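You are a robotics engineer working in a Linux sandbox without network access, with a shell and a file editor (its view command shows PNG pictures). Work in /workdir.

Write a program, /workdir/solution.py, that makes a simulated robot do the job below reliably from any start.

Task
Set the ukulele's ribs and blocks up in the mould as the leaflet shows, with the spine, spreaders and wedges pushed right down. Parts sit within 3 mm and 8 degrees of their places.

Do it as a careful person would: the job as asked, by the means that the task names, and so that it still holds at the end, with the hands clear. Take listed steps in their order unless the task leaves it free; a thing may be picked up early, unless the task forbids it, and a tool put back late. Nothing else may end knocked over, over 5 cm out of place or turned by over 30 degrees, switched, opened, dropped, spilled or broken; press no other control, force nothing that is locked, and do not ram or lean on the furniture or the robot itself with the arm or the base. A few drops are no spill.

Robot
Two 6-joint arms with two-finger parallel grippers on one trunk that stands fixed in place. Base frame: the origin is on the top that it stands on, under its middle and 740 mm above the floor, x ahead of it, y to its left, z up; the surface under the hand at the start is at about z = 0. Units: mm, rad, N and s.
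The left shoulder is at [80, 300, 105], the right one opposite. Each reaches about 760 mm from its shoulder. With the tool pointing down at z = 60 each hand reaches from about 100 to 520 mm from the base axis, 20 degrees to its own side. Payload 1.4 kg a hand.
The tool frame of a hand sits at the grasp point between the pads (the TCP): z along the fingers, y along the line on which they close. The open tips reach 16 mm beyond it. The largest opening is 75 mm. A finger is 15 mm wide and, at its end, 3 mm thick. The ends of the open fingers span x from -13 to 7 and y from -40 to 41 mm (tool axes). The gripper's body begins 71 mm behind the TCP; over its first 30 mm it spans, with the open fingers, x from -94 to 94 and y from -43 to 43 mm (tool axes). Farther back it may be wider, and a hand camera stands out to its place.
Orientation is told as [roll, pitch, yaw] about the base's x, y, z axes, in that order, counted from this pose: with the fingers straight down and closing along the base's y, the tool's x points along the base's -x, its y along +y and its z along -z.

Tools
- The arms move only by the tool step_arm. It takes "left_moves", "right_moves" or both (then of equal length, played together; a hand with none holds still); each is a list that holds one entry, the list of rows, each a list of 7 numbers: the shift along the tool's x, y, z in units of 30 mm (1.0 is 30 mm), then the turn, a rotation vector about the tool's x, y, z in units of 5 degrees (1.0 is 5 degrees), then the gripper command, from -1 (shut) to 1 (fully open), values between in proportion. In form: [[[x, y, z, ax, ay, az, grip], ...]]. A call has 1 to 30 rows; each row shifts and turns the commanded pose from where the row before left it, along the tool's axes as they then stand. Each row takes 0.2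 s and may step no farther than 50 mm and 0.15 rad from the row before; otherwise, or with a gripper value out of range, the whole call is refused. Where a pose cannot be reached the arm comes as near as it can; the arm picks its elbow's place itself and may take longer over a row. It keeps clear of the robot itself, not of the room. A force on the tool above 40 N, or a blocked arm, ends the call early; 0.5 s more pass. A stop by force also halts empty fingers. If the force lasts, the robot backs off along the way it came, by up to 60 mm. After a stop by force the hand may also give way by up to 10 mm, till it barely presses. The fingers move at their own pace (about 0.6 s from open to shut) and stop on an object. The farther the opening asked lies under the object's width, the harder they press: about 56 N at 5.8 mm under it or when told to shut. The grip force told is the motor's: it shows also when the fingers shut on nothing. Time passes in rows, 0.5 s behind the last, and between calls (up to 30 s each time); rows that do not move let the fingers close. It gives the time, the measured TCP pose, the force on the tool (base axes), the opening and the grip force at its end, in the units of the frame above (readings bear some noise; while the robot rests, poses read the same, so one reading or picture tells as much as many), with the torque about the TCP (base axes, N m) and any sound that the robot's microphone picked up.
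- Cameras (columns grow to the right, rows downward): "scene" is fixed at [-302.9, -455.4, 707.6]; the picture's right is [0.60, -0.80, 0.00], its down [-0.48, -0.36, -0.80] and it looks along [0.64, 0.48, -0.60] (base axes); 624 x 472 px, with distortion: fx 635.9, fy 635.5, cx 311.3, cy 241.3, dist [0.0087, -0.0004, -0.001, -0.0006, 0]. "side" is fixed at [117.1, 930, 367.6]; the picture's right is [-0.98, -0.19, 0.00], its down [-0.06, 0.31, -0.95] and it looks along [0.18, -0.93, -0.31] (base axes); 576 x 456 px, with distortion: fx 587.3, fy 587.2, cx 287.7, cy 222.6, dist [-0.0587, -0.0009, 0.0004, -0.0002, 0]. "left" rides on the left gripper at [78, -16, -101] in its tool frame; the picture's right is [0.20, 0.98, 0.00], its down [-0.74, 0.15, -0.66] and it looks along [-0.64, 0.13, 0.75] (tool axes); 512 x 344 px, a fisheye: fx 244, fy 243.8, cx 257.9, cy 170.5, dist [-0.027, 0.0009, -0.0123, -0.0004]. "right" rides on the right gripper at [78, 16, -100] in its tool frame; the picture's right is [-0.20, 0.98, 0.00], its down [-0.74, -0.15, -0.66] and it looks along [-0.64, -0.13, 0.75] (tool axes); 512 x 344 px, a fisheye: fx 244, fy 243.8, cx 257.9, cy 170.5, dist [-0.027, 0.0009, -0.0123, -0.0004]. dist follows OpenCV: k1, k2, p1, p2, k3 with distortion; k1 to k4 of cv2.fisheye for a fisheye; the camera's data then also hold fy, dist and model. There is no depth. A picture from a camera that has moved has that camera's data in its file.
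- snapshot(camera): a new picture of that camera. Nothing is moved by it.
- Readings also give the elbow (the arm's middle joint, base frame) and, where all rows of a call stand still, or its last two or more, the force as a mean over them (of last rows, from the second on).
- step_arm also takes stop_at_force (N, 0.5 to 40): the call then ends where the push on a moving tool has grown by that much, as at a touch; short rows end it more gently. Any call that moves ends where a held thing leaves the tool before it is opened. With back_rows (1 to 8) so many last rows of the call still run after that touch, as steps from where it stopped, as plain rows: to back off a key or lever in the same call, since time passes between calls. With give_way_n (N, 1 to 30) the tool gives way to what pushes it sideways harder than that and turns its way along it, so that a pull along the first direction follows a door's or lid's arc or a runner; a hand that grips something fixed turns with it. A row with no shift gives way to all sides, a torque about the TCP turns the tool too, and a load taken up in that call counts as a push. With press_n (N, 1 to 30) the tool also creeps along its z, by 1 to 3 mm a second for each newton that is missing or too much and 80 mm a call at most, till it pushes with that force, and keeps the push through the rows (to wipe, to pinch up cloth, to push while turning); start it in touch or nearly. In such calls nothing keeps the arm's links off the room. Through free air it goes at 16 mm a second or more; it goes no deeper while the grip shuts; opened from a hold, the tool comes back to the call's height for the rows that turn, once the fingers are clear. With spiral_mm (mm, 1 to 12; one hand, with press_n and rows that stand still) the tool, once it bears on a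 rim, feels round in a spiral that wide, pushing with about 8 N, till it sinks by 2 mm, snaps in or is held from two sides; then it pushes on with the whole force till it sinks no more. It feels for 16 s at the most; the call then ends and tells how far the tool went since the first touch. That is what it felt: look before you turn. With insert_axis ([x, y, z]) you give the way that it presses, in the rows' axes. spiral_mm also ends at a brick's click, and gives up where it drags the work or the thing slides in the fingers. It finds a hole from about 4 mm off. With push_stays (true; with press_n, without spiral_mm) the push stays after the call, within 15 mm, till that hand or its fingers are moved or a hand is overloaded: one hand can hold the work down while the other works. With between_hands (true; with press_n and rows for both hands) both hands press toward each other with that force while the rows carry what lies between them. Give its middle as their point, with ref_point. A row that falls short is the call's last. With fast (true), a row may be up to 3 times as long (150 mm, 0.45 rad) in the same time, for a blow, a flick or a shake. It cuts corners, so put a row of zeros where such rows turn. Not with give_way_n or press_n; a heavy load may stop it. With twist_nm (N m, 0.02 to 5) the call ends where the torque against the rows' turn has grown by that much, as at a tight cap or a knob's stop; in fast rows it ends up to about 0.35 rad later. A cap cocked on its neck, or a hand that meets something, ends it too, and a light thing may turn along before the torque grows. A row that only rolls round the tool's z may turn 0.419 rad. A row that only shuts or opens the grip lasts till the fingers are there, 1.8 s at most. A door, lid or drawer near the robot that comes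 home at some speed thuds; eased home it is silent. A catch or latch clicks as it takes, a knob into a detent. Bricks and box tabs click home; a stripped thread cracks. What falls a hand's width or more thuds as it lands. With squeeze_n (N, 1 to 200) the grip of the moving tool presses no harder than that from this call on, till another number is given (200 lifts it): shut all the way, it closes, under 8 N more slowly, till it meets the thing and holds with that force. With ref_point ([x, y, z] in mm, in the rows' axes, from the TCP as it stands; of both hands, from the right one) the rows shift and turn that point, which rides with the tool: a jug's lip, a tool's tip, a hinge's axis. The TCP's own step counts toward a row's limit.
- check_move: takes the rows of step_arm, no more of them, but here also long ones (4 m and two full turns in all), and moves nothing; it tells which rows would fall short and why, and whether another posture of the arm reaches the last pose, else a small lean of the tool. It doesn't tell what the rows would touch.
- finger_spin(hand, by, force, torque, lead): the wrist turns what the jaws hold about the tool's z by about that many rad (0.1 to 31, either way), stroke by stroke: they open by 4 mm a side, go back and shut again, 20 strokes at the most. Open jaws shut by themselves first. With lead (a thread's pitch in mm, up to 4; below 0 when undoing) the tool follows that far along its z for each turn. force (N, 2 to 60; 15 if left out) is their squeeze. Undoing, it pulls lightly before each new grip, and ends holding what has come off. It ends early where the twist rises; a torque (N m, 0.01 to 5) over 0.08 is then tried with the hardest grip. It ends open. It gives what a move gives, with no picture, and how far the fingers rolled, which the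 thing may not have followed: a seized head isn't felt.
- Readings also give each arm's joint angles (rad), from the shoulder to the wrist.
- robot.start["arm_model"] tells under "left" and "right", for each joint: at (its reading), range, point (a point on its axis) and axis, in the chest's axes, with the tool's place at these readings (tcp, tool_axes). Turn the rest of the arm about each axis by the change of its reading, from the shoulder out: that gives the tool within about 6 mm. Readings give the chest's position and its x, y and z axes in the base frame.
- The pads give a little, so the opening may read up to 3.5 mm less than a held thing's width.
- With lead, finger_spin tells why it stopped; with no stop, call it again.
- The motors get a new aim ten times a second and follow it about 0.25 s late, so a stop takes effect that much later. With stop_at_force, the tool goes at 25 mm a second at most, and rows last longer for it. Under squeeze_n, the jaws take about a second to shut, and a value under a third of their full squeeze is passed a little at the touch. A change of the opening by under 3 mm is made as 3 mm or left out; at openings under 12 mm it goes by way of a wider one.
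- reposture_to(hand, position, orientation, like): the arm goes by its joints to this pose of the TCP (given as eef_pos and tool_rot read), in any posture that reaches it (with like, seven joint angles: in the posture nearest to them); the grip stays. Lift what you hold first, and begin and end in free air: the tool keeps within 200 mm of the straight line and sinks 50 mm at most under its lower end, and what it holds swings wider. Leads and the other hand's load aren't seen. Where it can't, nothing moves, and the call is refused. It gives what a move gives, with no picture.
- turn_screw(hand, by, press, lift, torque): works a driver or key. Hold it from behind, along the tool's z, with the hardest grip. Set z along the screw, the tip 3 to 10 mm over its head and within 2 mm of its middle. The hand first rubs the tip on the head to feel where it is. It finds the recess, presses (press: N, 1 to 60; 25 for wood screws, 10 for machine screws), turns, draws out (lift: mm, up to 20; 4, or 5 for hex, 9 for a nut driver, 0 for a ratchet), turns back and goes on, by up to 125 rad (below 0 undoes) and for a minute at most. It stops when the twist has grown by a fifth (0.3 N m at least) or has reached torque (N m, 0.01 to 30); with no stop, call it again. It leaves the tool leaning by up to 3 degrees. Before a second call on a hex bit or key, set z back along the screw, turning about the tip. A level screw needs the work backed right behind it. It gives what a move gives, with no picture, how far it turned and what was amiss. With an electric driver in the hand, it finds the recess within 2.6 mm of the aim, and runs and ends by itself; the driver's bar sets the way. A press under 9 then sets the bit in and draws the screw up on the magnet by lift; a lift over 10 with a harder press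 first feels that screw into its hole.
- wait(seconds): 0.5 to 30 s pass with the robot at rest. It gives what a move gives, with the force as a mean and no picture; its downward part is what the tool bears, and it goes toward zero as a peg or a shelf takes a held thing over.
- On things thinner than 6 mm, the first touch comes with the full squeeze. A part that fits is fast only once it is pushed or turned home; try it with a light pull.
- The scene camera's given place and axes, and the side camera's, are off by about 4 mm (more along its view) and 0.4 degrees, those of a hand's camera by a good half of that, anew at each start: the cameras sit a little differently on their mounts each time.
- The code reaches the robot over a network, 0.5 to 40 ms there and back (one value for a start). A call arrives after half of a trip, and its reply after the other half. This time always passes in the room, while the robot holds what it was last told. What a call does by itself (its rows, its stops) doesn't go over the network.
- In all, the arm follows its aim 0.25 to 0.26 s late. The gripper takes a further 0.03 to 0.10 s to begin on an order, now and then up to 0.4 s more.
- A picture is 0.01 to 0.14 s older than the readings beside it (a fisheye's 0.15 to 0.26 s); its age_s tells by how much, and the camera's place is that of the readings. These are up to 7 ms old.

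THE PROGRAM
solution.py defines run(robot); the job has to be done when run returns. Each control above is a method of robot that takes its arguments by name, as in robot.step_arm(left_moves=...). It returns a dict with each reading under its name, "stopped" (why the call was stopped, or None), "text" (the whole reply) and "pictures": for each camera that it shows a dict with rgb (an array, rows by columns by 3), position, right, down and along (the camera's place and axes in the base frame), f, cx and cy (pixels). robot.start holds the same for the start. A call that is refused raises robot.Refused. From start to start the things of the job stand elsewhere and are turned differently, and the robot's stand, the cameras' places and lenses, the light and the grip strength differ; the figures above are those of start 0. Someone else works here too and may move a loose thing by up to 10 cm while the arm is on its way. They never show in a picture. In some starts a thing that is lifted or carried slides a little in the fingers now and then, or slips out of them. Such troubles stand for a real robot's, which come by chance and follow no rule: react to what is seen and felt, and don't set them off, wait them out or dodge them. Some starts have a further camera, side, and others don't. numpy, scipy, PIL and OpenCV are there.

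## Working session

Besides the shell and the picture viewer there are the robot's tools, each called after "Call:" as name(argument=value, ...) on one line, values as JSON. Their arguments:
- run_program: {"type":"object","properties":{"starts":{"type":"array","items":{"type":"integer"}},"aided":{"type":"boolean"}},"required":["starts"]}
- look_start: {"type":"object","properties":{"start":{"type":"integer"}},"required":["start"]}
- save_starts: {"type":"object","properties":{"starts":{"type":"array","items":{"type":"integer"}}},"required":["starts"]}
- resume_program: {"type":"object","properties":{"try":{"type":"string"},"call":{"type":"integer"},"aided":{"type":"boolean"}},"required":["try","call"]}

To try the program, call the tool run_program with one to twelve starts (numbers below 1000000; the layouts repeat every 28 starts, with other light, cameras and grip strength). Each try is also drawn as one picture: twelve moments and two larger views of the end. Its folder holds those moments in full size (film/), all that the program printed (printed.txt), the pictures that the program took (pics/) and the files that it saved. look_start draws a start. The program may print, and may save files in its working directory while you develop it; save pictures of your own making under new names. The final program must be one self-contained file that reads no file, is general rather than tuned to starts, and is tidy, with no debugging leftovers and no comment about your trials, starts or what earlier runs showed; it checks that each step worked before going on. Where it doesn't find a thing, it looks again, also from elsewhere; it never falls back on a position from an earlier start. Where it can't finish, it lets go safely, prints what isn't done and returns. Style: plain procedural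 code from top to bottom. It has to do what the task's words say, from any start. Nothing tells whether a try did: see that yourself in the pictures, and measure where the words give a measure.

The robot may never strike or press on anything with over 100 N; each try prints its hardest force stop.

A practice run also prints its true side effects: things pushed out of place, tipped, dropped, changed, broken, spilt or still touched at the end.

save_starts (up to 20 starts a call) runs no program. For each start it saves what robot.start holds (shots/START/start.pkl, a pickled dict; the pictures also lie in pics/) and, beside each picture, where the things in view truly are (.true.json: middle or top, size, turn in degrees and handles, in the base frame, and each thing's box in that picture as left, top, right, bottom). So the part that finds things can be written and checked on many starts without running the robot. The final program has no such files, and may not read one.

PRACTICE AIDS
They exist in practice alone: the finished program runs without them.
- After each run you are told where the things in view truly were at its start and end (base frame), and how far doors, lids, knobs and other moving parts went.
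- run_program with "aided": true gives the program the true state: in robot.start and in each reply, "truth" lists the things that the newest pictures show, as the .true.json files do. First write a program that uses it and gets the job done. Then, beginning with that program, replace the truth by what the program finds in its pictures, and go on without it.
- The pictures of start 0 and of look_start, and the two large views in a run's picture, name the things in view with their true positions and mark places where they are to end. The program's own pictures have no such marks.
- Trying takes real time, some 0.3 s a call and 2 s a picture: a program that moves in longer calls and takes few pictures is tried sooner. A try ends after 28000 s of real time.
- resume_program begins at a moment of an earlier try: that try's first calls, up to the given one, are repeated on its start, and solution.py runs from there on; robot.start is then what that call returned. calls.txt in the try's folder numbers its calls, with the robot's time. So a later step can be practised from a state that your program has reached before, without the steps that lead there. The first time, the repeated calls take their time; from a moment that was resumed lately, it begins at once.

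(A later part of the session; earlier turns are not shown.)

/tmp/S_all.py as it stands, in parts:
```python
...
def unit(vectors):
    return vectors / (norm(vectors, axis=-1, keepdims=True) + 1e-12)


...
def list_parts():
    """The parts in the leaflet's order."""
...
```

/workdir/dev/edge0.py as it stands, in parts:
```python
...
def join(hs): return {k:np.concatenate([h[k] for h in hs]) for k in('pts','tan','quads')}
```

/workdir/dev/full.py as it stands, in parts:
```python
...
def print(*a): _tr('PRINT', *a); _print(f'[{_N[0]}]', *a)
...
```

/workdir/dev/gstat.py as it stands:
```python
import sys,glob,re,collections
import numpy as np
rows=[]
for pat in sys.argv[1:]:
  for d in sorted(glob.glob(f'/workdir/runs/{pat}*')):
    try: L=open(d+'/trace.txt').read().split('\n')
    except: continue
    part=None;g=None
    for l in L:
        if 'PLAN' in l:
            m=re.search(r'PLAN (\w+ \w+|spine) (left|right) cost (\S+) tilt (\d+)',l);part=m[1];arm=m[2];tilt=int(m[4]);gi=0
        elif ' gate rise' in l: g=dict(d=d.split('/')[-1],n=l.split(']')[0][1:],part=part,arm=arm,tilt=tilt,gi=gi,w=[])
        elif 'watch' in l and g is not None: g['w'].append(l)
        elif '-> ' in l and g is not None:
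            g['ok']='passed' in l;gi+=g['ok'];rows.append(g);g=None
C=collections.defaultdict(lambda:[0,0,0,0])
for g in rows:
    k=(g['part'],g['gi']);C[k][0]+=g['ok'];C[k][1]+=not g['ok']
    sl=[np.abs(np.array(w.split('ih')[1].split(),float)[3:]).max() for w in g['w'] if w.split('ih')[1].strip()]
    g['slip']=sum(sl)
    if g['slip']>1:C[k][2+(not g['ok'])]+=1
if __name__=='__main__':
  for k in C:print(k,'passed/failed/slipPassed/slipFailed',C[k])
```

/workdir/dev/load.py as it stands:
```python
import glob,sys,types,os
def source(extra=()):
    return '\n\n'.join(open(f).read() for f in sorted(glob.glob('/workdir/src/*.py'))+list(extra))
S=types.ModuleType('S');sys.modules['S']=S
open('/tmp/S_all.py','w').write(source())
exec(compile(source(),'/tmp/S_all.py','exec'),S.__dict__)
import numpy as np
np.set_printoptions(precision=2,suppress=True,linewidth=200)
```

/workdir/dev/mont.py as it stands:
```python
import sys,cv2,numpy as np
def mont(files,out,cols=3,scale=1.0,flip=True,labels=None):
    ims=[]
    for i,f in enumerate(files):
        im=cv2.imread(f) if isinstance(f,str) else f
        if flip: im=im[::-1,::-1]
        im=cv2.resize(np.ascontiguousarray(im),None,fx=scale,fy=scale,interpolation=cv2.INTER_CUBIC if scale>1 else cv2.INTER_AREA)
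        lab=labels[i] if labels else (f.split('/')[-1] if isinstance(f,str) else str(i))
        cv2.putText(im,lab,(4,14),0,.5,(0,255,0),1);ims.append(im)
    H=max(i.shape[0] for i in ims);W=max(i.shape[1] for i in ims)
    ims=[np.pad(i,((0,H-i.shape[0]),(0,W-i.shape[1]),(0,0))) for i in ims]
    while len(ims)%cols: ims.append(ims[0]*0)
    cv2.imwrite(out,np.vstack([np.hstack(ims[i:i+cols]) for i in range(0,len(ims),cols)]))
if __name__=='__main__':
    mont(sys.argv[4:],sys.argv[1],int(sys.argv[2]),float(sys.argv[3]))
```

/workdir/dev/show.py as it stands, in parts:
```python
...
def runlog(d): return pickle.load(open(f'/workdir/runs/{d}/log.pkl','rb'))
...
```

View /workdir/v/a.png

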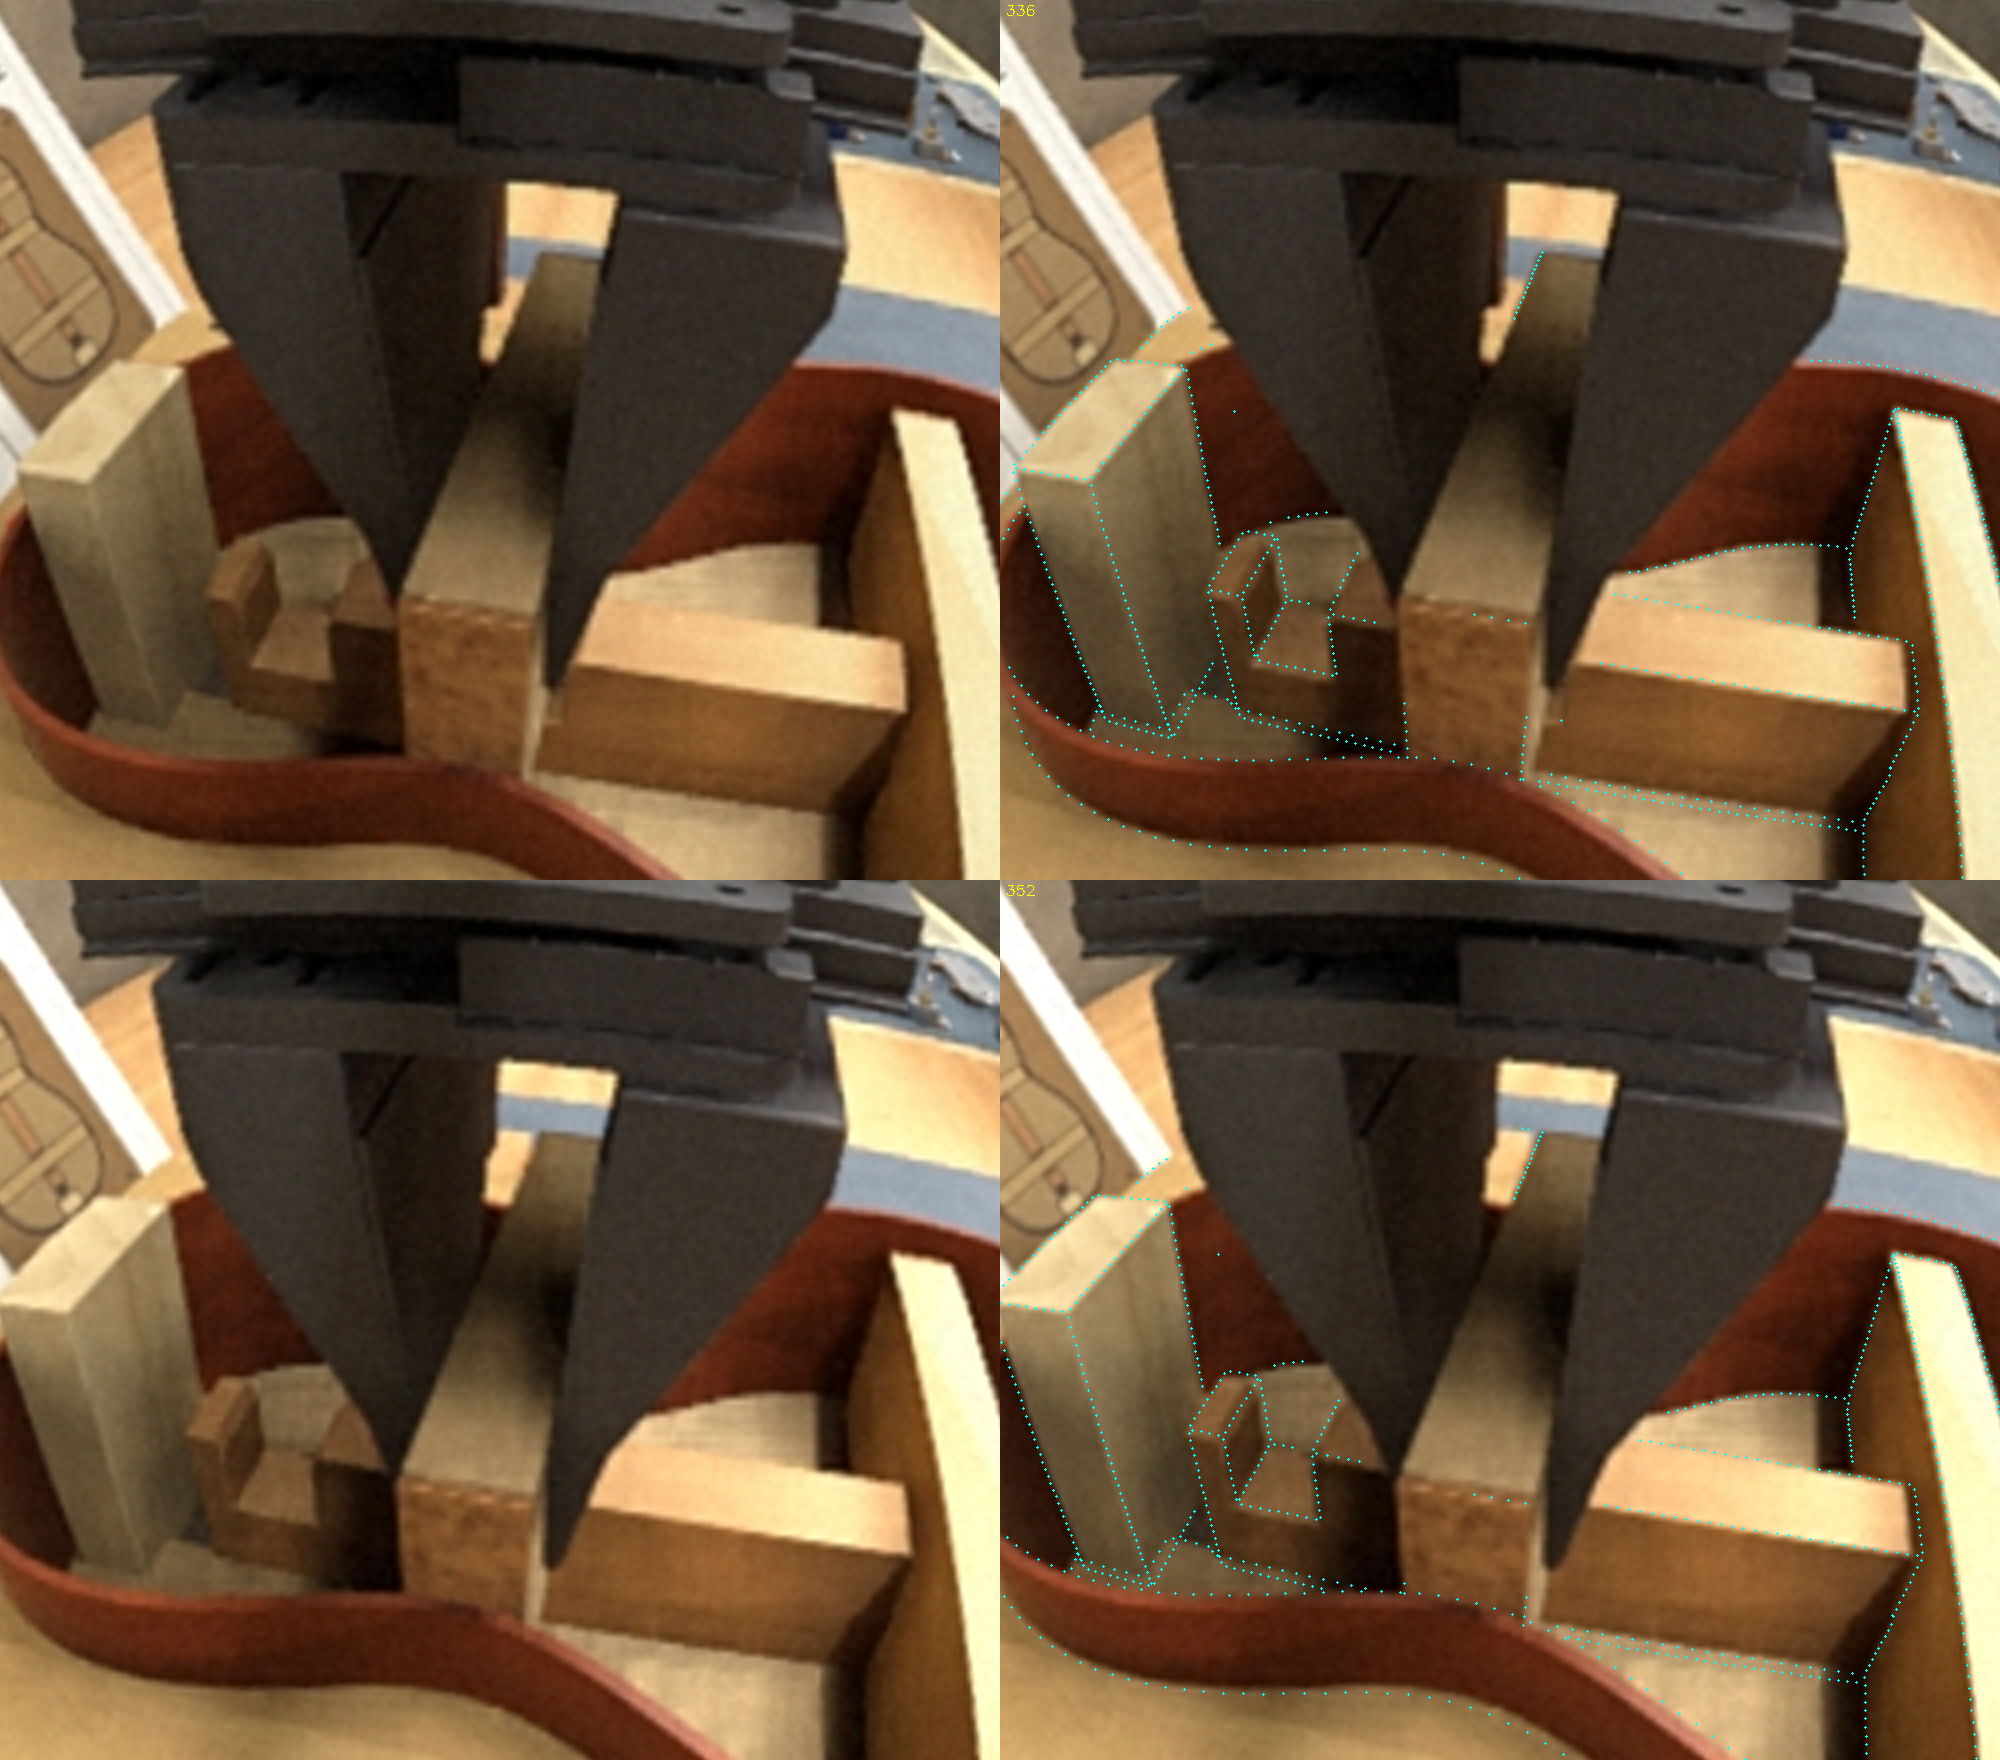

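```bash
cd /workdir/dev; cat > /tmp/a.py <<'E'
import sys;sys.argv=['x','032','035','036']
from gstat import *
for i,g in enumerate(rows):
    if ('wedge' in g['part'] or 'block' in g['part'] or g['part']=='spine')  and (not g['ok'] or not rows[i-1]['ok']):
        print(g['d'],g['n'],g['part'],g['gi'],g['arm'],g['tilt'],g['ok'],' | '.join(' '.join(w.split('watch')[1].split()[:6])+' F'+w.split('[')[2].split(']')[0].split()[-1]+(' SLIP' if w.split('ih')[1].strip() else '') for w in g['w'][-3:]))
E
PYTHONPATH=.:$PYTHONPATH python3 /tmp/a.py | cut -c1-200
```

```text
032_start84 181 tail block 1 left 0 False 1.5 2.8 9.2 3.1 5.7 0.7 F1 | -1.5 3.5 5.7 3.4 6.8 -0.4 F9 | -1.2 2.4 5.6 0.0 0.5 0.3 F8
032_start84 190 tail block 1 left 0 True 1.4 1.4 9.4 2.8 6.2 -0.6 F-2 | -1.3 4.4 5.6 3.5 6.5 1.0 F9 | 0.1 -0.8 0.4 0.1 0.4 0.2 F3
032_start89 438 neck wedge 0 right 24 False -0.7 1.3 81.1 0.7 -0.9 -0.1 F3 | -1.1 1.0 71.8 0.0 -0.1 -0.0 F2 | -1.3 1.1 71.2 0.5 -0.9 0.1 F4
032_start89 449 neck wedge 0 right 24 True -1.0 -0.0 79.7 0.7 -0.4 -0.2 F4 | -3.3 2.2 75.5 0.4 -0.3 0.2 F-1 | -4.1 1.7 67.6 0.3 -0.2 0.2 F4
032_start90 269 spine 0 left 0 False 2.3 2.4 8.3 7.3 -0.2 0.3 F-3 | 2.5 2.8 5.2 7.0 -0.8 0.1 F2 | -10.3 -1.5 3.5 0.0 1.8 0.2 F5
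032_start90 285 spine 0 left 0 True 1.2 3.5 7.3 7.2 -0.1 0.1 F-1 | 2.2 3.0 4.0 7.4 -0.7 -0.0 F5 | 0.1 -1.2 0.7 -0.0 0.2 -0.2 F3
035_start102 588 tail wedge 1 right 32 False -1.4 1.7 42.1 6.1 0.3 0.1 F-2 | -0.2 1.4 41.1 5.9 0.1 0.1 F-4 | 1.5 1.2 41.2 6.4 -0.5 0.0 F5
035_start102 597 tail wedge 1 right 32 True 1.8 1.9 42.6 6.1 -0.3 -0.4 F-3 | 0.4 2.2 44.3 6.0 0.0 -0.2 F-3 | -0.9 3.4 31.1 6.1 0.4 0.1 F2
035_start116 514 tail wedge 2 right 24 False -1.2 2.4 9.1 11.4 0.1 -0.1 F2 | -0.5 2.0 4.0 11.4 0.1 -0.1 F6 | -0.1 0.5 4.9 0.5 -0.1 -0.4 F4
035_start116 525 tail wedge 2 right 24 True -0.3 2.3 9.3 10.8 0.6 -0.1 F3 | -0.0 3.8 4.2 11.7 0.0 0.1 F3 | 0.0 -1.6 0.0 -0.5 -0.3 -0.3 F2
035_start119 280 tail block 1 left 24 False 0.0 3.2 11.0 2.9 6.4 0.8 F1 | -0.8 5.0 5.6 3.6 5.9 -0.7 F11 | 12.3 -4.5 5.0 -1.2 -2.9 -0.3 F2
035_start119 289 tail block 1 left 24 False -0.6 3.4 6.1 2.7 6.7 0.4 F7 | -0.6 3.2 6.0 2.2 6.8 0.7 F6 | 15.9 -2.5 6.0 -0.8 -3.1 0.5 F1
035_start119 302 tail block 1 left 24 False 1.2 2.5 11.9 2.8 5.6 -0.1 F1 | -0.8 3.3 5.7 3.6 6.4 0.1 F11 | 8.4 -5.2 5.6 -0.1 -1.7 0.5 F4 SLIP
035_start119 313 tail block 1 left 24 False -1.0 2.1 7.3 2.0 6.9 0.4 F11 | -1.1 -0.5 6.8 2.0 6.9 0.7 F11 | 5.0 -8.9 7.5 -1.7 -0.6 0.2 F5 SLIP
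035_start119 326 tail block 1 left 24 False 2.0 4.5 8.1 3.1 5.9 -0.2 F-1 | 0.8 5.2 3.7 3.9 5.7 0.1 F11 | 7.1 -2.1 4.8 -0.4 -1.6 0.6 F6 SLIP
035_start119 335 tail block 1 left 24 False -0.2 3.6 6.0 2.3 7.0 0.6 F8 | -0.3 3.1 5.9 2.2 6.8 0.3 F9 | 19.5 -4.9 8.1 -1.6 -3.6 0.4 F4
035_start119 370 tail block 0 left 0 True 7.1 1.6 63.9 2.7 5.5 -0.2 F-3 | 5.8 2.0 56.3 3.0 6.0 0.4 F2
035_start93 388 tail block 1 left 28 False -0.2 3.2 7.7 3.3 6.0 0.0 F1 | -0.2 4.5 0.9 3.1 5.8 0.2 F6 | 15.3 -1.0 0.7 0.1 -3.4 0.5 F2
035_start93 397 tail block 1 left 28 False 1.7 3.6 7.5 3.3 5.5 0.3 F-3 | -0.1 4.1 0.5 3.3 5.7 -0.5 F5 | 12.8 0.7 -0.0 0.3 -3.0 0.2 F1
035_start93 406 tail block 1 left 28 False 0.6 4.0 9.8 3.1 5.7 0.1 F-2 | 0.1 4.3 0.5 3.4 6.4 0.1 F6 | 14.4 2.3 0.2 0.4 -2.5 -0.0 F0
035_start93 415 tail block 1 left 28 False 1.9 1.5 10.4 3.0 6.1 0.1 F0 | 0.0 2.6 4.1 3.9 6.6 0.2 F2 SLIP | 14.3 -0.4 2.6 -0.2 -2.9 0.0 F2
035_start93 426 tail block 1 left 28 False 2.3 3.8 9.9 3.0 5.9 0.2 F-2 | 0.4 5.6 2.9 3.5 6.3 0.2 F7 | 13.7 -0.4 2.7 0.2 -2.7 -0.1 F2
035_start93 435 tail block 1 left 28 False 1.1 4.1 10.3 2.9 6.2 0.2 F-3 | 0.6 6.7 3.0 3.8 6.2 0.1 F8 | 12.6 0.6 2.3 0.2 -2.7 0.0 F2
035_start93 466 tail block 0 left 16 True 4.2 1.5 61.6 2.9 6.2 -0.0 F-3 | 5.1 1.3 64.6 2.7 6.1 0.5 F-3 | 5.5 2.4 54.7 3.0 5.7 0.2 F4
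035_start94 240 spine 0 right 0 False 4.1 3.4 12.7 7.5 -0.9 -0.1 F-2 | 2.9 2.1 3.8 7.0 -0.6 -0.4 F6 | -8.8 -0.5 3.1 -0.2 1.3 0.3 F3
035_start94 256 spine 0 right 0 True 2.3 1.7 10.7 7.4 -0.6 0.1 F-2 | 3.7 1.8 4.0 7.2 -0.7 -0.2 F5 | 0.9 -0.3 0.5 -0.2 0.0 -0.2 F2
036_start100 561 tail wedge 1 left 16 False 1.3 1.6 43.9 5.8 -0.4 0.1 F3 | 0.6 2.5 39.5 6.1 -0.3 0.3 F10
036_start100 566 tail wedge 1 left 16 False 1.2 3.6 44.3 6.1 -0.3 0.5 F-2 | -1.0 2.2 44.5 5.8 0.2 -0.2 F-4 | -1.6 3.3 39.5 6.1 0.2 -0.3 F11
036_start100 577 tail wedge 1 left 16 False 0.5 0.6 41.1 5.9 -0.1 -0.0 F2 | 0.3 3.1 43.3 5.9 0.1 0.1 F-3 | 0.6 3.4 39.6 6.0 -0.0 -0.0 F11
036_start100 584 tail wedge 1 left 16 False -1.1 3.4 43.4 6.2 -0.0 -0.1 F-4 | 1.0 0.5 44.3 6.2 -0.1 -0.1 F-4 | -0.4 1.3 39.3 5.4 -0.8 -0.4 F6
036_start100 595 tail wedge 1 left 16 False 3.0 0.2 43.9 5.8 -0.3 0.3 F2 | -0.2 2.0 43.4 6.3 0.1 0.1 F1 | 0.2 1.4 39.4 6.0 -0.4 -0.4 F8
036_start100 606 tail wedge 1 left 16 False -1.7 0.4 40.9 5.9 0.1 -0.2 F2 | -1.6 3.7 41.6 6.3 0.1 -0.0 F-2 | -1.2 4.1 39.3 6.1 -0.3 0.0 F7
036_start100 616 tail wedge 1 left 16 True 5.2 0.1 73.3 -0.1 0.0 0.2 F3 | 4.9 0.9 65.3 0.4 0.2 0.0 F2
036_start100 620 tail wedge 2 left 16 False 2.2 1.9 42.8 5.7 -0.3 0.1 F3 | 0.2 2.2 44.4 6.1 -0.1 -0.1 F-2 | -1.8 4.1 39.4 6.5 0.3 -0.1 F12
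036_start100 627 tail wedge 2 left 16 False -0.0 2.1 40.4 6.0 0.1 0.2 F1 | -0.3 3.3 41.1 6.2 0.2 -0.1 F-3 | -0.2 3.4 39.3 5.6 -0.4 0.1 F8
036_start100 634 tail wedge 2 left 16 False -1.1 3.3 44.8 6.0 -0.1 0.1 F-2 | -1.4 3.8 39.2 6.2 0.1 -0.2 F13
036_start100 639 tail wedge 2 left 16 False -2.1 0.3 39.1 6.3 0.5 0.2 F2 | -1.0 1.1 43.1 6.3 0.2 -0.1 F-3 | -1.1 1.5 39.0 5.5 -0.7 -0.1 F8
036_start100 646 tail wedge 2 left 16 False 3.4 -4.8 43.5 4.8 -0.6 0.4 F-3 | 0.4 1.9 43.1 6.2 0.2 -0.2 F-3 | -0.0 3.5 39.1 5.8 -0.6 -0.0 F8
036_start100 653 tail wedge 2 left 16 True 1.6 0.0 43.7 5.9 -0.5 0.2 F-3 | -0.6 4.2 43.0 6.1 0.4 0.2 F3 | -1.8 3.7 32.3 6.3 0.4 -0.2 F2
036_start104 199 tail block 1 left 0 False 0.5 1.4 8.6 2.7 6.1 0.4 F2 | -1.1 4.5 4.8 3.6 6.4 -0.2 F9 | 1.0 1.8 4.7 0.2 -0.3 0.5 F7
036_start104 208 tail block 1 left 0 True 2.0 1.7 10.2 2.9 5.8 0.0 F-2 | -1.2 3.5 4.8 3.2 6.3 0.4 F8 | 0.4 -0.8 -0.4 0.0 -0.1 0.2 F4
036_start105 500 neck wedge 1 left 24 False -0.4 2.2 42.8 5.9 0.2 0.1 F-5 | -0.6 2.3 38.8 5.8 -0.3 0.4 F5
036_start105 505 neck wedge 1 left 24 True 0.4 0.7 41.2 6.1 0.2 -0.2 F2 | 1.2 1.7 39.8 6.4 0.1 -0.2 F2 | -0.3 1.3 34.2 6.0 -0.0 0.1 F3
036_start105 515 neck wedge 2 left 24 False -1.2 3.3 10.2 11.0 -0.2 0.7 F1 SLIP | 1.1 -1.3 5.3 10.4 -0.5 -0.3 F3 | 0.8 -13.1 4.4 -2.1 -0.3 -0.3 F5
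036_start105 526 neck wedge 2 left 24 True -1.5 2.3 10.3 10.7 0.3 -0.1 F-2 | -0.2 3.0 3.4 11.2 -0.1 -0.0 F6 | 0.6 -1.3 -0.6 -0.4 0.2 -0.1 F4
036_start106 187 tail block 1 left 0 False 1.1 2.4 9.5 3.0 6.2 0.6 F1 | -1.1 4.5 4.6 3.3 6.6 -0.7 F10 | 0.2 2.6 4.5 0.1 0.0 0.3 F7
036_start106 196 tail block 1 left 0 True 0.5 2.7 9.3 3.3 6.1 0.4 F1 | -1.2 1.5 4.5 2.7 6.2 -0.3 F9 | 0.4 -0.5 -0.5 0.2 0.1 0.1 F4
036_start97 426 neck wedge 1 left 24 False -2.3 2.5 42.5 6.5 0.6 -0.2 F1 | -0.7 2.0 42.6 6.4 0.2 -0.2 F3 | -2.1 2.7 39.6 5.9 -0.2 -0.2 F5
036_start97 435 neck wedge 1 left 24 True -2.9 4.5 39.7 6.5 0.8 0.3 F-4 | 1.9 0.7 42.2 5.8 -0.2 -0.3 F-2 | -1.6 3.0 29.8 6.1 0.5 0.7 F2
036_start98 411 neck wedge 1 left 16 False 2.5 -1.0 45.5 5.5 -0.4 -0.1 F-3 | 0.1 1.8 43.2 6.3 -0.1 -0.0 F1 | -3.2 3.1 40.5 5.7 0.3 -0.1 F5
036_start98 418 neck wedge 1 left 16 True -0.8 3.5 43.8 6.1 -0.1 -0.3 F3 | -0.1 2.7 43.0 6.1 0.1 0.1 F-3 | 0.1 2.2 34.4 6.2 0.1 0.3 F3
036_start98 424 neck wedge 2 left 16 False 0.3 1.7 10.4 11.2 -0.3 0.2 F-3 | 0.4 2.7 4.0 11.2 -0.1 -0.1 F6 | -3.5 -1.7 0.7 -0.4 3.4 0.2 F4 SLIP
036_start98 435 neck wedge 2 left 16 True -1.4 2.1 8.9 10.7 0.3 -0.0 F-3 | -1.6 4.0 4.5 11.6 0.1 -0.0 F7 | -1.4 -1.8 0.3 -0.6 0.3 0.3 F4
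036_start99 480 neck wedge 1 left 24 False -2.3 2.6 44.7 5.9 -0.1 0.2 F-4 | -0.2 2.5 45.5 6.3 -0.2 0.1 F-4 | -2.0 3.5 38.8 6.0 -0.4 -0.4 F5
036_start99 487 neck wedge 1 left 24 True -1.5 2.6 44.0 6.0 0.4 0.0 F-3 | 0.9 0.7 43.1 5.7 0.0 0.2 F2 | 1.0 1.5 31.5 6.1 0.1 -0.2 F3
```

```bash
cd /workdir/dev; cat > /tmp/a.py <<'E'
from show import *
import collections
R=collections.defaultdict(list)
for d in sorted(glob.glob('/workdir/runs/03[256]*')):
    d=d.split('/')[-1];V=runlog(d)['views']
    for a,b in zip(V,V[1:]):
        if a['held'] and not b['held']:
            P=dict(a['things'])[a['held']];G=[p.goal for p in list_parts() if p.name==a['held']][0] if a['held'] not in R else R[a['held']][0][0]
            if np.abs(P[:3,3]-G[:3,3]).max()<8:
                e=P[:3,3]-G[:3,3];t=a['tool'][:3,:3]
                cam=unit((a['pose'][:3,3]-a['tool'][:3,3])*[1,1,0]);side=np.cross([0,0,1],cam)
                fx=unit(t[:,0]*[1,1,0]);fy=t[:,1]
                R[a['held']].append((G,np.r_[e,e@fx,e@fy,a['arm']=='left',fx[:2]]))
for k,v in R.items():
    A=np.array([x[1] for x in v]);print(k,len(A),'xyz mean',A[:,:3].mean(0).round(2),'sd',A[:,:3].std(0).round(2),'toolx/y mean',A[:,3:5].mean(0).round(2),'sd',A[:,3:5].std(0).round(2),'cam dir',A[:,6:].mean(0).round(1))
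    if 'spreader' in k: print(A[:,[1,2,3,7]].T.round(1))
E
PYTHONPATH=.:$PYTHONPATH python3 /tmp/a.py | cut -c1-200
```

```text
left rib 23 xyz mean [ 0.16 -0.26  0.61] sd [0.36 0.5  0.43] toolx/y mean [-0.26 -0.14] sd [0.38 0.48] cam dir [-0.9  0.5]
right rib 22 xyz mean [ 0.5  -0.17  0.29] sd [0.35 0.37 0.74] toolx/y mean [-0.34 -0.41] sd [0.34 0.38] cam dir [-0.9 -0.5]
neck block 22 xyz mean [ 0.03 -0.24 -0.24] sd [0.51 0.47 0.45] toolx/y mean [-0.03 -0.24] sd [0.51 0.47] cam dir [-1.  0.]
tail block 21 xyz mean [ 0.14 -0.46  0.01] sd [0.39 0.62 0.38] toolx/y mean [-0.06 -0.21] sd [0.41 0.74] cam dir [-0.9 -0. ]
spine 21 xyz mean [ 0.13 -0.3  -0.25] sd [0.63 0.41 0.93] toolx/y mean [-0.13 -0.3 ] sd [0.63 0.4 ] cam dir [-1.  0.]
long spreader 21 xyz mean [-0.03 -0.3   0.4 ] sd [0.78 0.94 0.82] toolx/y mean [-0.3  -0.03] sd [0.94 0.77] cam dir [-0.  1.]
[[ 0.4 -1.4 -0.8  1.1 -1.6  1.2  0.1  0.1 -0.4  0.4 -0.9  1.1 -1.   0.2 -0.5  0.2 -0.1 -0.9 -2.7 -0.9  0.1]
 [ 0.2 -1.2  1.1  1.6  0.4  0.8  0.9  2.  -0.2  1.4  0.   0.9  0.2  0.2  0.5  0.5 -0.6 -0.8 -0.5 -0.3  1.3]
 [ 0.4 -1.4 -0.8  1.1 -1.6  1.2  0.1  0.1 -0.4  0.4 -0.9  1.1 -1.1  0.2 -0.5  0.3 -0.1 -0.9 -2.7 -0.9  0.1]
 [ 1.   1.   1.   1.   1.   1.   1.   1.   1.   1.   1.   1.   1.   1.   1.   1.   1.   1.   1.   1.   1. ]]
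short spreader 21 xyz mean [-0.2  -0.26  0.33] sd [0.73 0.86 0.57] toolx/y mean [ 0.4  -0.05] sd [0.81 0.76] cam dir [-0.  0.]
[[-0.3 -1.  -0.5 -0.  -2.1 -0.6 -0.8  0.6 -0.2 -1.4 -0.1 -0.6  1.6  0.5 -0.6 -0.6 -1.5  1.   0.2  0.4  0.6]
 [-0.  -0.2  0.5 -0.1  0.5 -0.1 -0.1 -0.2  0.3  1.3 -0.8  0.5  1.1  0.3  0.5  0.4  0.6 -0.3  1.2  0.1  1.5]
 [-0.2 -1.   0.5 -0.   2.1  0.6 -0.8 -0.6 -0.2  1.4 -0.1  0.6  1.6  0.5  0.6  0.6  1.5  1.   0.2 -0.5  0.6]
 [ 1.   1.  -1.   1.  -1.  -1.   1.  -1.   1.  -1.   1.  -1.   1.   1.  -1.  -1.  -1.   1.   1.  -1.   1. ]]
medium spreader 21 xyz mean [-0.22  0.24 -0.33] sd [0.78 0.99 1.06] toolx/y mean [-0.47 -0.11] sd [0.91 0.8 ] cam dir [0.  0.3]
[[ 2.6 -0.3 -1.1  0.6  0.4 -1.5 -0.  -0.   1.   0.1  0.5 -0.8  0.9  2.  -0.4  0.1  1.   0.   1.5 -0.6 -1. ]
 [-2.1 -0.4 -1.5 -0.2  0.5 -1.  -0.  -0.9  0.5  0.1  0.1 -0.6 -0.9 -2.  -0.7  0.2  0.4  0.  -2.1  2.3  1.2]
 [-2.6 -0.3 -1.1  0.6 -0.4 -1.5 -0.   0.   1.  -0.1  0.5 -0.8 -0.9 -2.  -0.4  0.1  1.   0.  -1.5 -0.6 -0.9]
 [-1.   1.   1.   1.  -1.   1.   1.  -1.   1.  -1.   1.   1.  -1.  -1.   1.   1.   1.   1.  -1.   1.   1. ]]
neck wedge 21 xyz mean [-0.26 -0.25 -0.16] sd [0.94 0.75 0.74] toolx/y mean [ 0.25 -0.25] sd [0.94 0.76] cam dir [-1.  0.]
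tail wedge 21 xyz mean [-0.48 -0.54 -0.45] sd [0.61 0.74 0.52] toolx/y mean [ 0.48 -0.55] sd [0.6  0.75] cam dir [-1.  0.]
```

```bash
cd /workdir/dev; cat > /tmp/a.py <<'E'
import sys;sys.argv=['x','032','035','036']
from gstat import *
R=collections.defaultdict(list)
for g in rows:
    if g['ok']:R[g['part'].split()[-1]+str(g['gi'])+('L' if g['part']=='left rib' else '')].append(float(g['w'][-1].split('watch')[1].split()[2]))
for k,v in R.items():print(k,np.percentile(v,[0,10,50,90,97,100]).round(1))
E
PYTHONPATH=.:$PYTHONPATH python3 /tmp/a.py | cut -c1-200
```

```text
rib0L [17.5 20.2 22.7 25.  25.9 26. ]
rib0 [50.8 51.2 52.2 53.6 54.4 54.6]
rib1 [16.1 18.8 21.6 31.1 31.6 32.5]
block0 [50.6 53.4 54.9 57.  57.6 59.1]
block1 [-1.1 -0.8 -0.2  0.4  0.6  0.7]
spine0 [-2.1 -1.2 -0.5  0.7  1.4  1.9]
spreader0 [31.8 46.1 48.6 50.7 51.9 52.6]
spreader1 [17.7 25.4 28.5 30.1 31.  32.7]
spreader2 [-0.6  0.6  3.6  6.   6.5  7.2]
wedge0 [58.9 63.6 65.  67.6 68.2 68.6]
wedge1 [20.  31.4 34.4 35.8 36.1 65.3]
wedge2 [-1.9 -1.2 -0.6  0.3  0.8 32.3]
wedge3 [-1.3 -1.3 -1.3 -1.3 -1.3 -1.3]
```

```bash
cd /workdir; grep -l -i "slipped out\|left the tool\|leaves the tool\|held thing\|STOP" runs/*/printed.txt | tr '\n' ' '; grep -h -i "slipped out\|STOP \|SOUND" runs/*/printed.txt | cut -c1-220 | sort | uniq -c | sort -rn | head -30
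```

```text
runs/003_start0/printed.txt runs/006_start5/printed.txt runs/016_start2/printed.txt runs/017_start2/printed.txt runs/026_start3/printed.txt runs/029_start56/printed.txt runs/029_start58/printed.txt runs/029_start60/printed.txt runs/029_start61/printed.txt runs/029_start62/printed.txt runs/030_start3/printed.txt runs/031_start1/printed.txt runs/032_start88/printed.txt runs/032_start91/printed.txt runs/036_start101/printed.txt       2    [65] STOP stopped in row 9 (left hand): the held thing left the tool; the commanded pose is now the measured one
      1 [276]    [276] STOP stopped in row 5 (left hand): the held thing left the tool; the commanded pose is now the measured one
      1 [184]    [184] STOP stopped in row 11 (left hand): the arm was blocked (arm near the robot's body); the commanded pose is now the measured one
```

```bash
cd /workdir; grep -l "held thing left" runs/*/printed.txt; for f in $(grep -l "held thing left" runs/*/trace.txt); do echo $f; grep -B6 -A12 "held thing left" $f | cut -c1-200 | head -40; done; ls runs | tr '\n' ' '
```

```text
runs/016_start2/printed.txt
runs/017_start2/printed.txt
runs/029_start56/printed.txt
runs/029_start56/trace.txt
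[261] LETGO q0.57/249  -0.5  -0.1   8.5   0.4  -0.8  -0.2
[261] SEATED spine  -0.0  -0.1   0.0   0.0   0.0  -0.2 t 417.8
[261] == checkpoint t 417.8 long spreader
[261] PLAN long spreader left cost 2.0 tilt 0 tcp [23.   0.  36.3] open 36 w 16.0 src [ 83. 279. -13.] tgt [-60.   0.  14. -90.]
[275]    watch 146.2 277.6  26.4  -0.3   0.1  77.9 q0.67/128 op15.2 [ 1  0 -3] ih 
[275] TAKEN long spreader off plan   0.2   0.2   0.6  -0.1  -0.2  -0.0 op 15.2
[276] PRINT    [276] STOP stopped in row 5 (left hand): the held thing left the tool; the commanded pose is now the measured one
[276] PRINT Trouble with the long spreader: stopped in row 5 (left hand): the held thing left the tool; the commanded pose is now the measured one.
[276] FIND_AGAIN long spreader
[284] FOUND [('long spreader', (96, 277, 169, 0.56)), ('short spreader', (-98, -335, 55, 0.6)), ('medium spreader', (-102, 284, -170, 0.54)), ('neck wedge', (65, 152, 179, 0.0)), ('tail wedge', (65, -
[284] PLAN long spreader left cost 2.0 tilt 0 tcp [-23.    0.   36.3] open 36 w 16.0 src [ 96. 277. 169.] tgt [-60.   0.  14.  90.]
[296]    watch 158.7 279.2  28.6   0.0  -0.3  79.0 q0.69/98 op15.2 [ 0  1 -3] ih 
[296] TAKEN long spreader off plan   1.2   0.0  -0.7   0.2   0.1   0.4 op 15.2
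[298]    watch  -1.7  -3.4  60.7  -2.2   0.9  -0.9 q0.65/1044 op15.2 [-1  0  0] ih  -1.2  -0.1  -1.6   0.1   2.3  -0.0
[298]   gate rise 54.8 aside [0. 0.]
[300]    watch  -1.0  -1.3  57.9  -0.3  -0.0   0.3 q0.65/1060 op15.2 [-2  4 -3] ih 
[302]    watch   0.2  -1.5  49.0  -0.2  -0.0  -0.2 q0.65/1075 op15.2 [-2 -1  2] ih 
[302]   -> passed
[302]   gate rise 34.8 aside [0. 0.]
[304]    watch   0.4  -0.4  38.0  -0.1  -0.2  -0.1 q0.63/1078 op15.2 [-1  0  2] ih 
003_start0 004_start2 004_start24 005_start2 006_start5 007_start2 007_start30 008_start0 008_start25 009_start25 009_start6 010_start1 010_start10 010_start19 010_start6 011_start2 012_start2 013_start2 014_start2 015_start2 016_start2 017_start2 018_start2 019_start3 020_start3 021_start3 022_start3 023_start3 024_start3 025_start3 026_start3 027_start3 028_start3 029_start56 029_start57 029_start58 029_start60 029_start61 029_start62 030_start3 031_start1 032_start84 032_start86 032_start88 032_start89 032_start90 032_start91 033_start91 034_start91 035_start102 035_start116 035_start119 035_start92 035_start93 035_start94 036_start100 036_start101 036_start103 036_start104 036_start105 036_start106 036_start107 036_start95 036_start96 036_start97 036_start98 036_start99 037_start97 
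```

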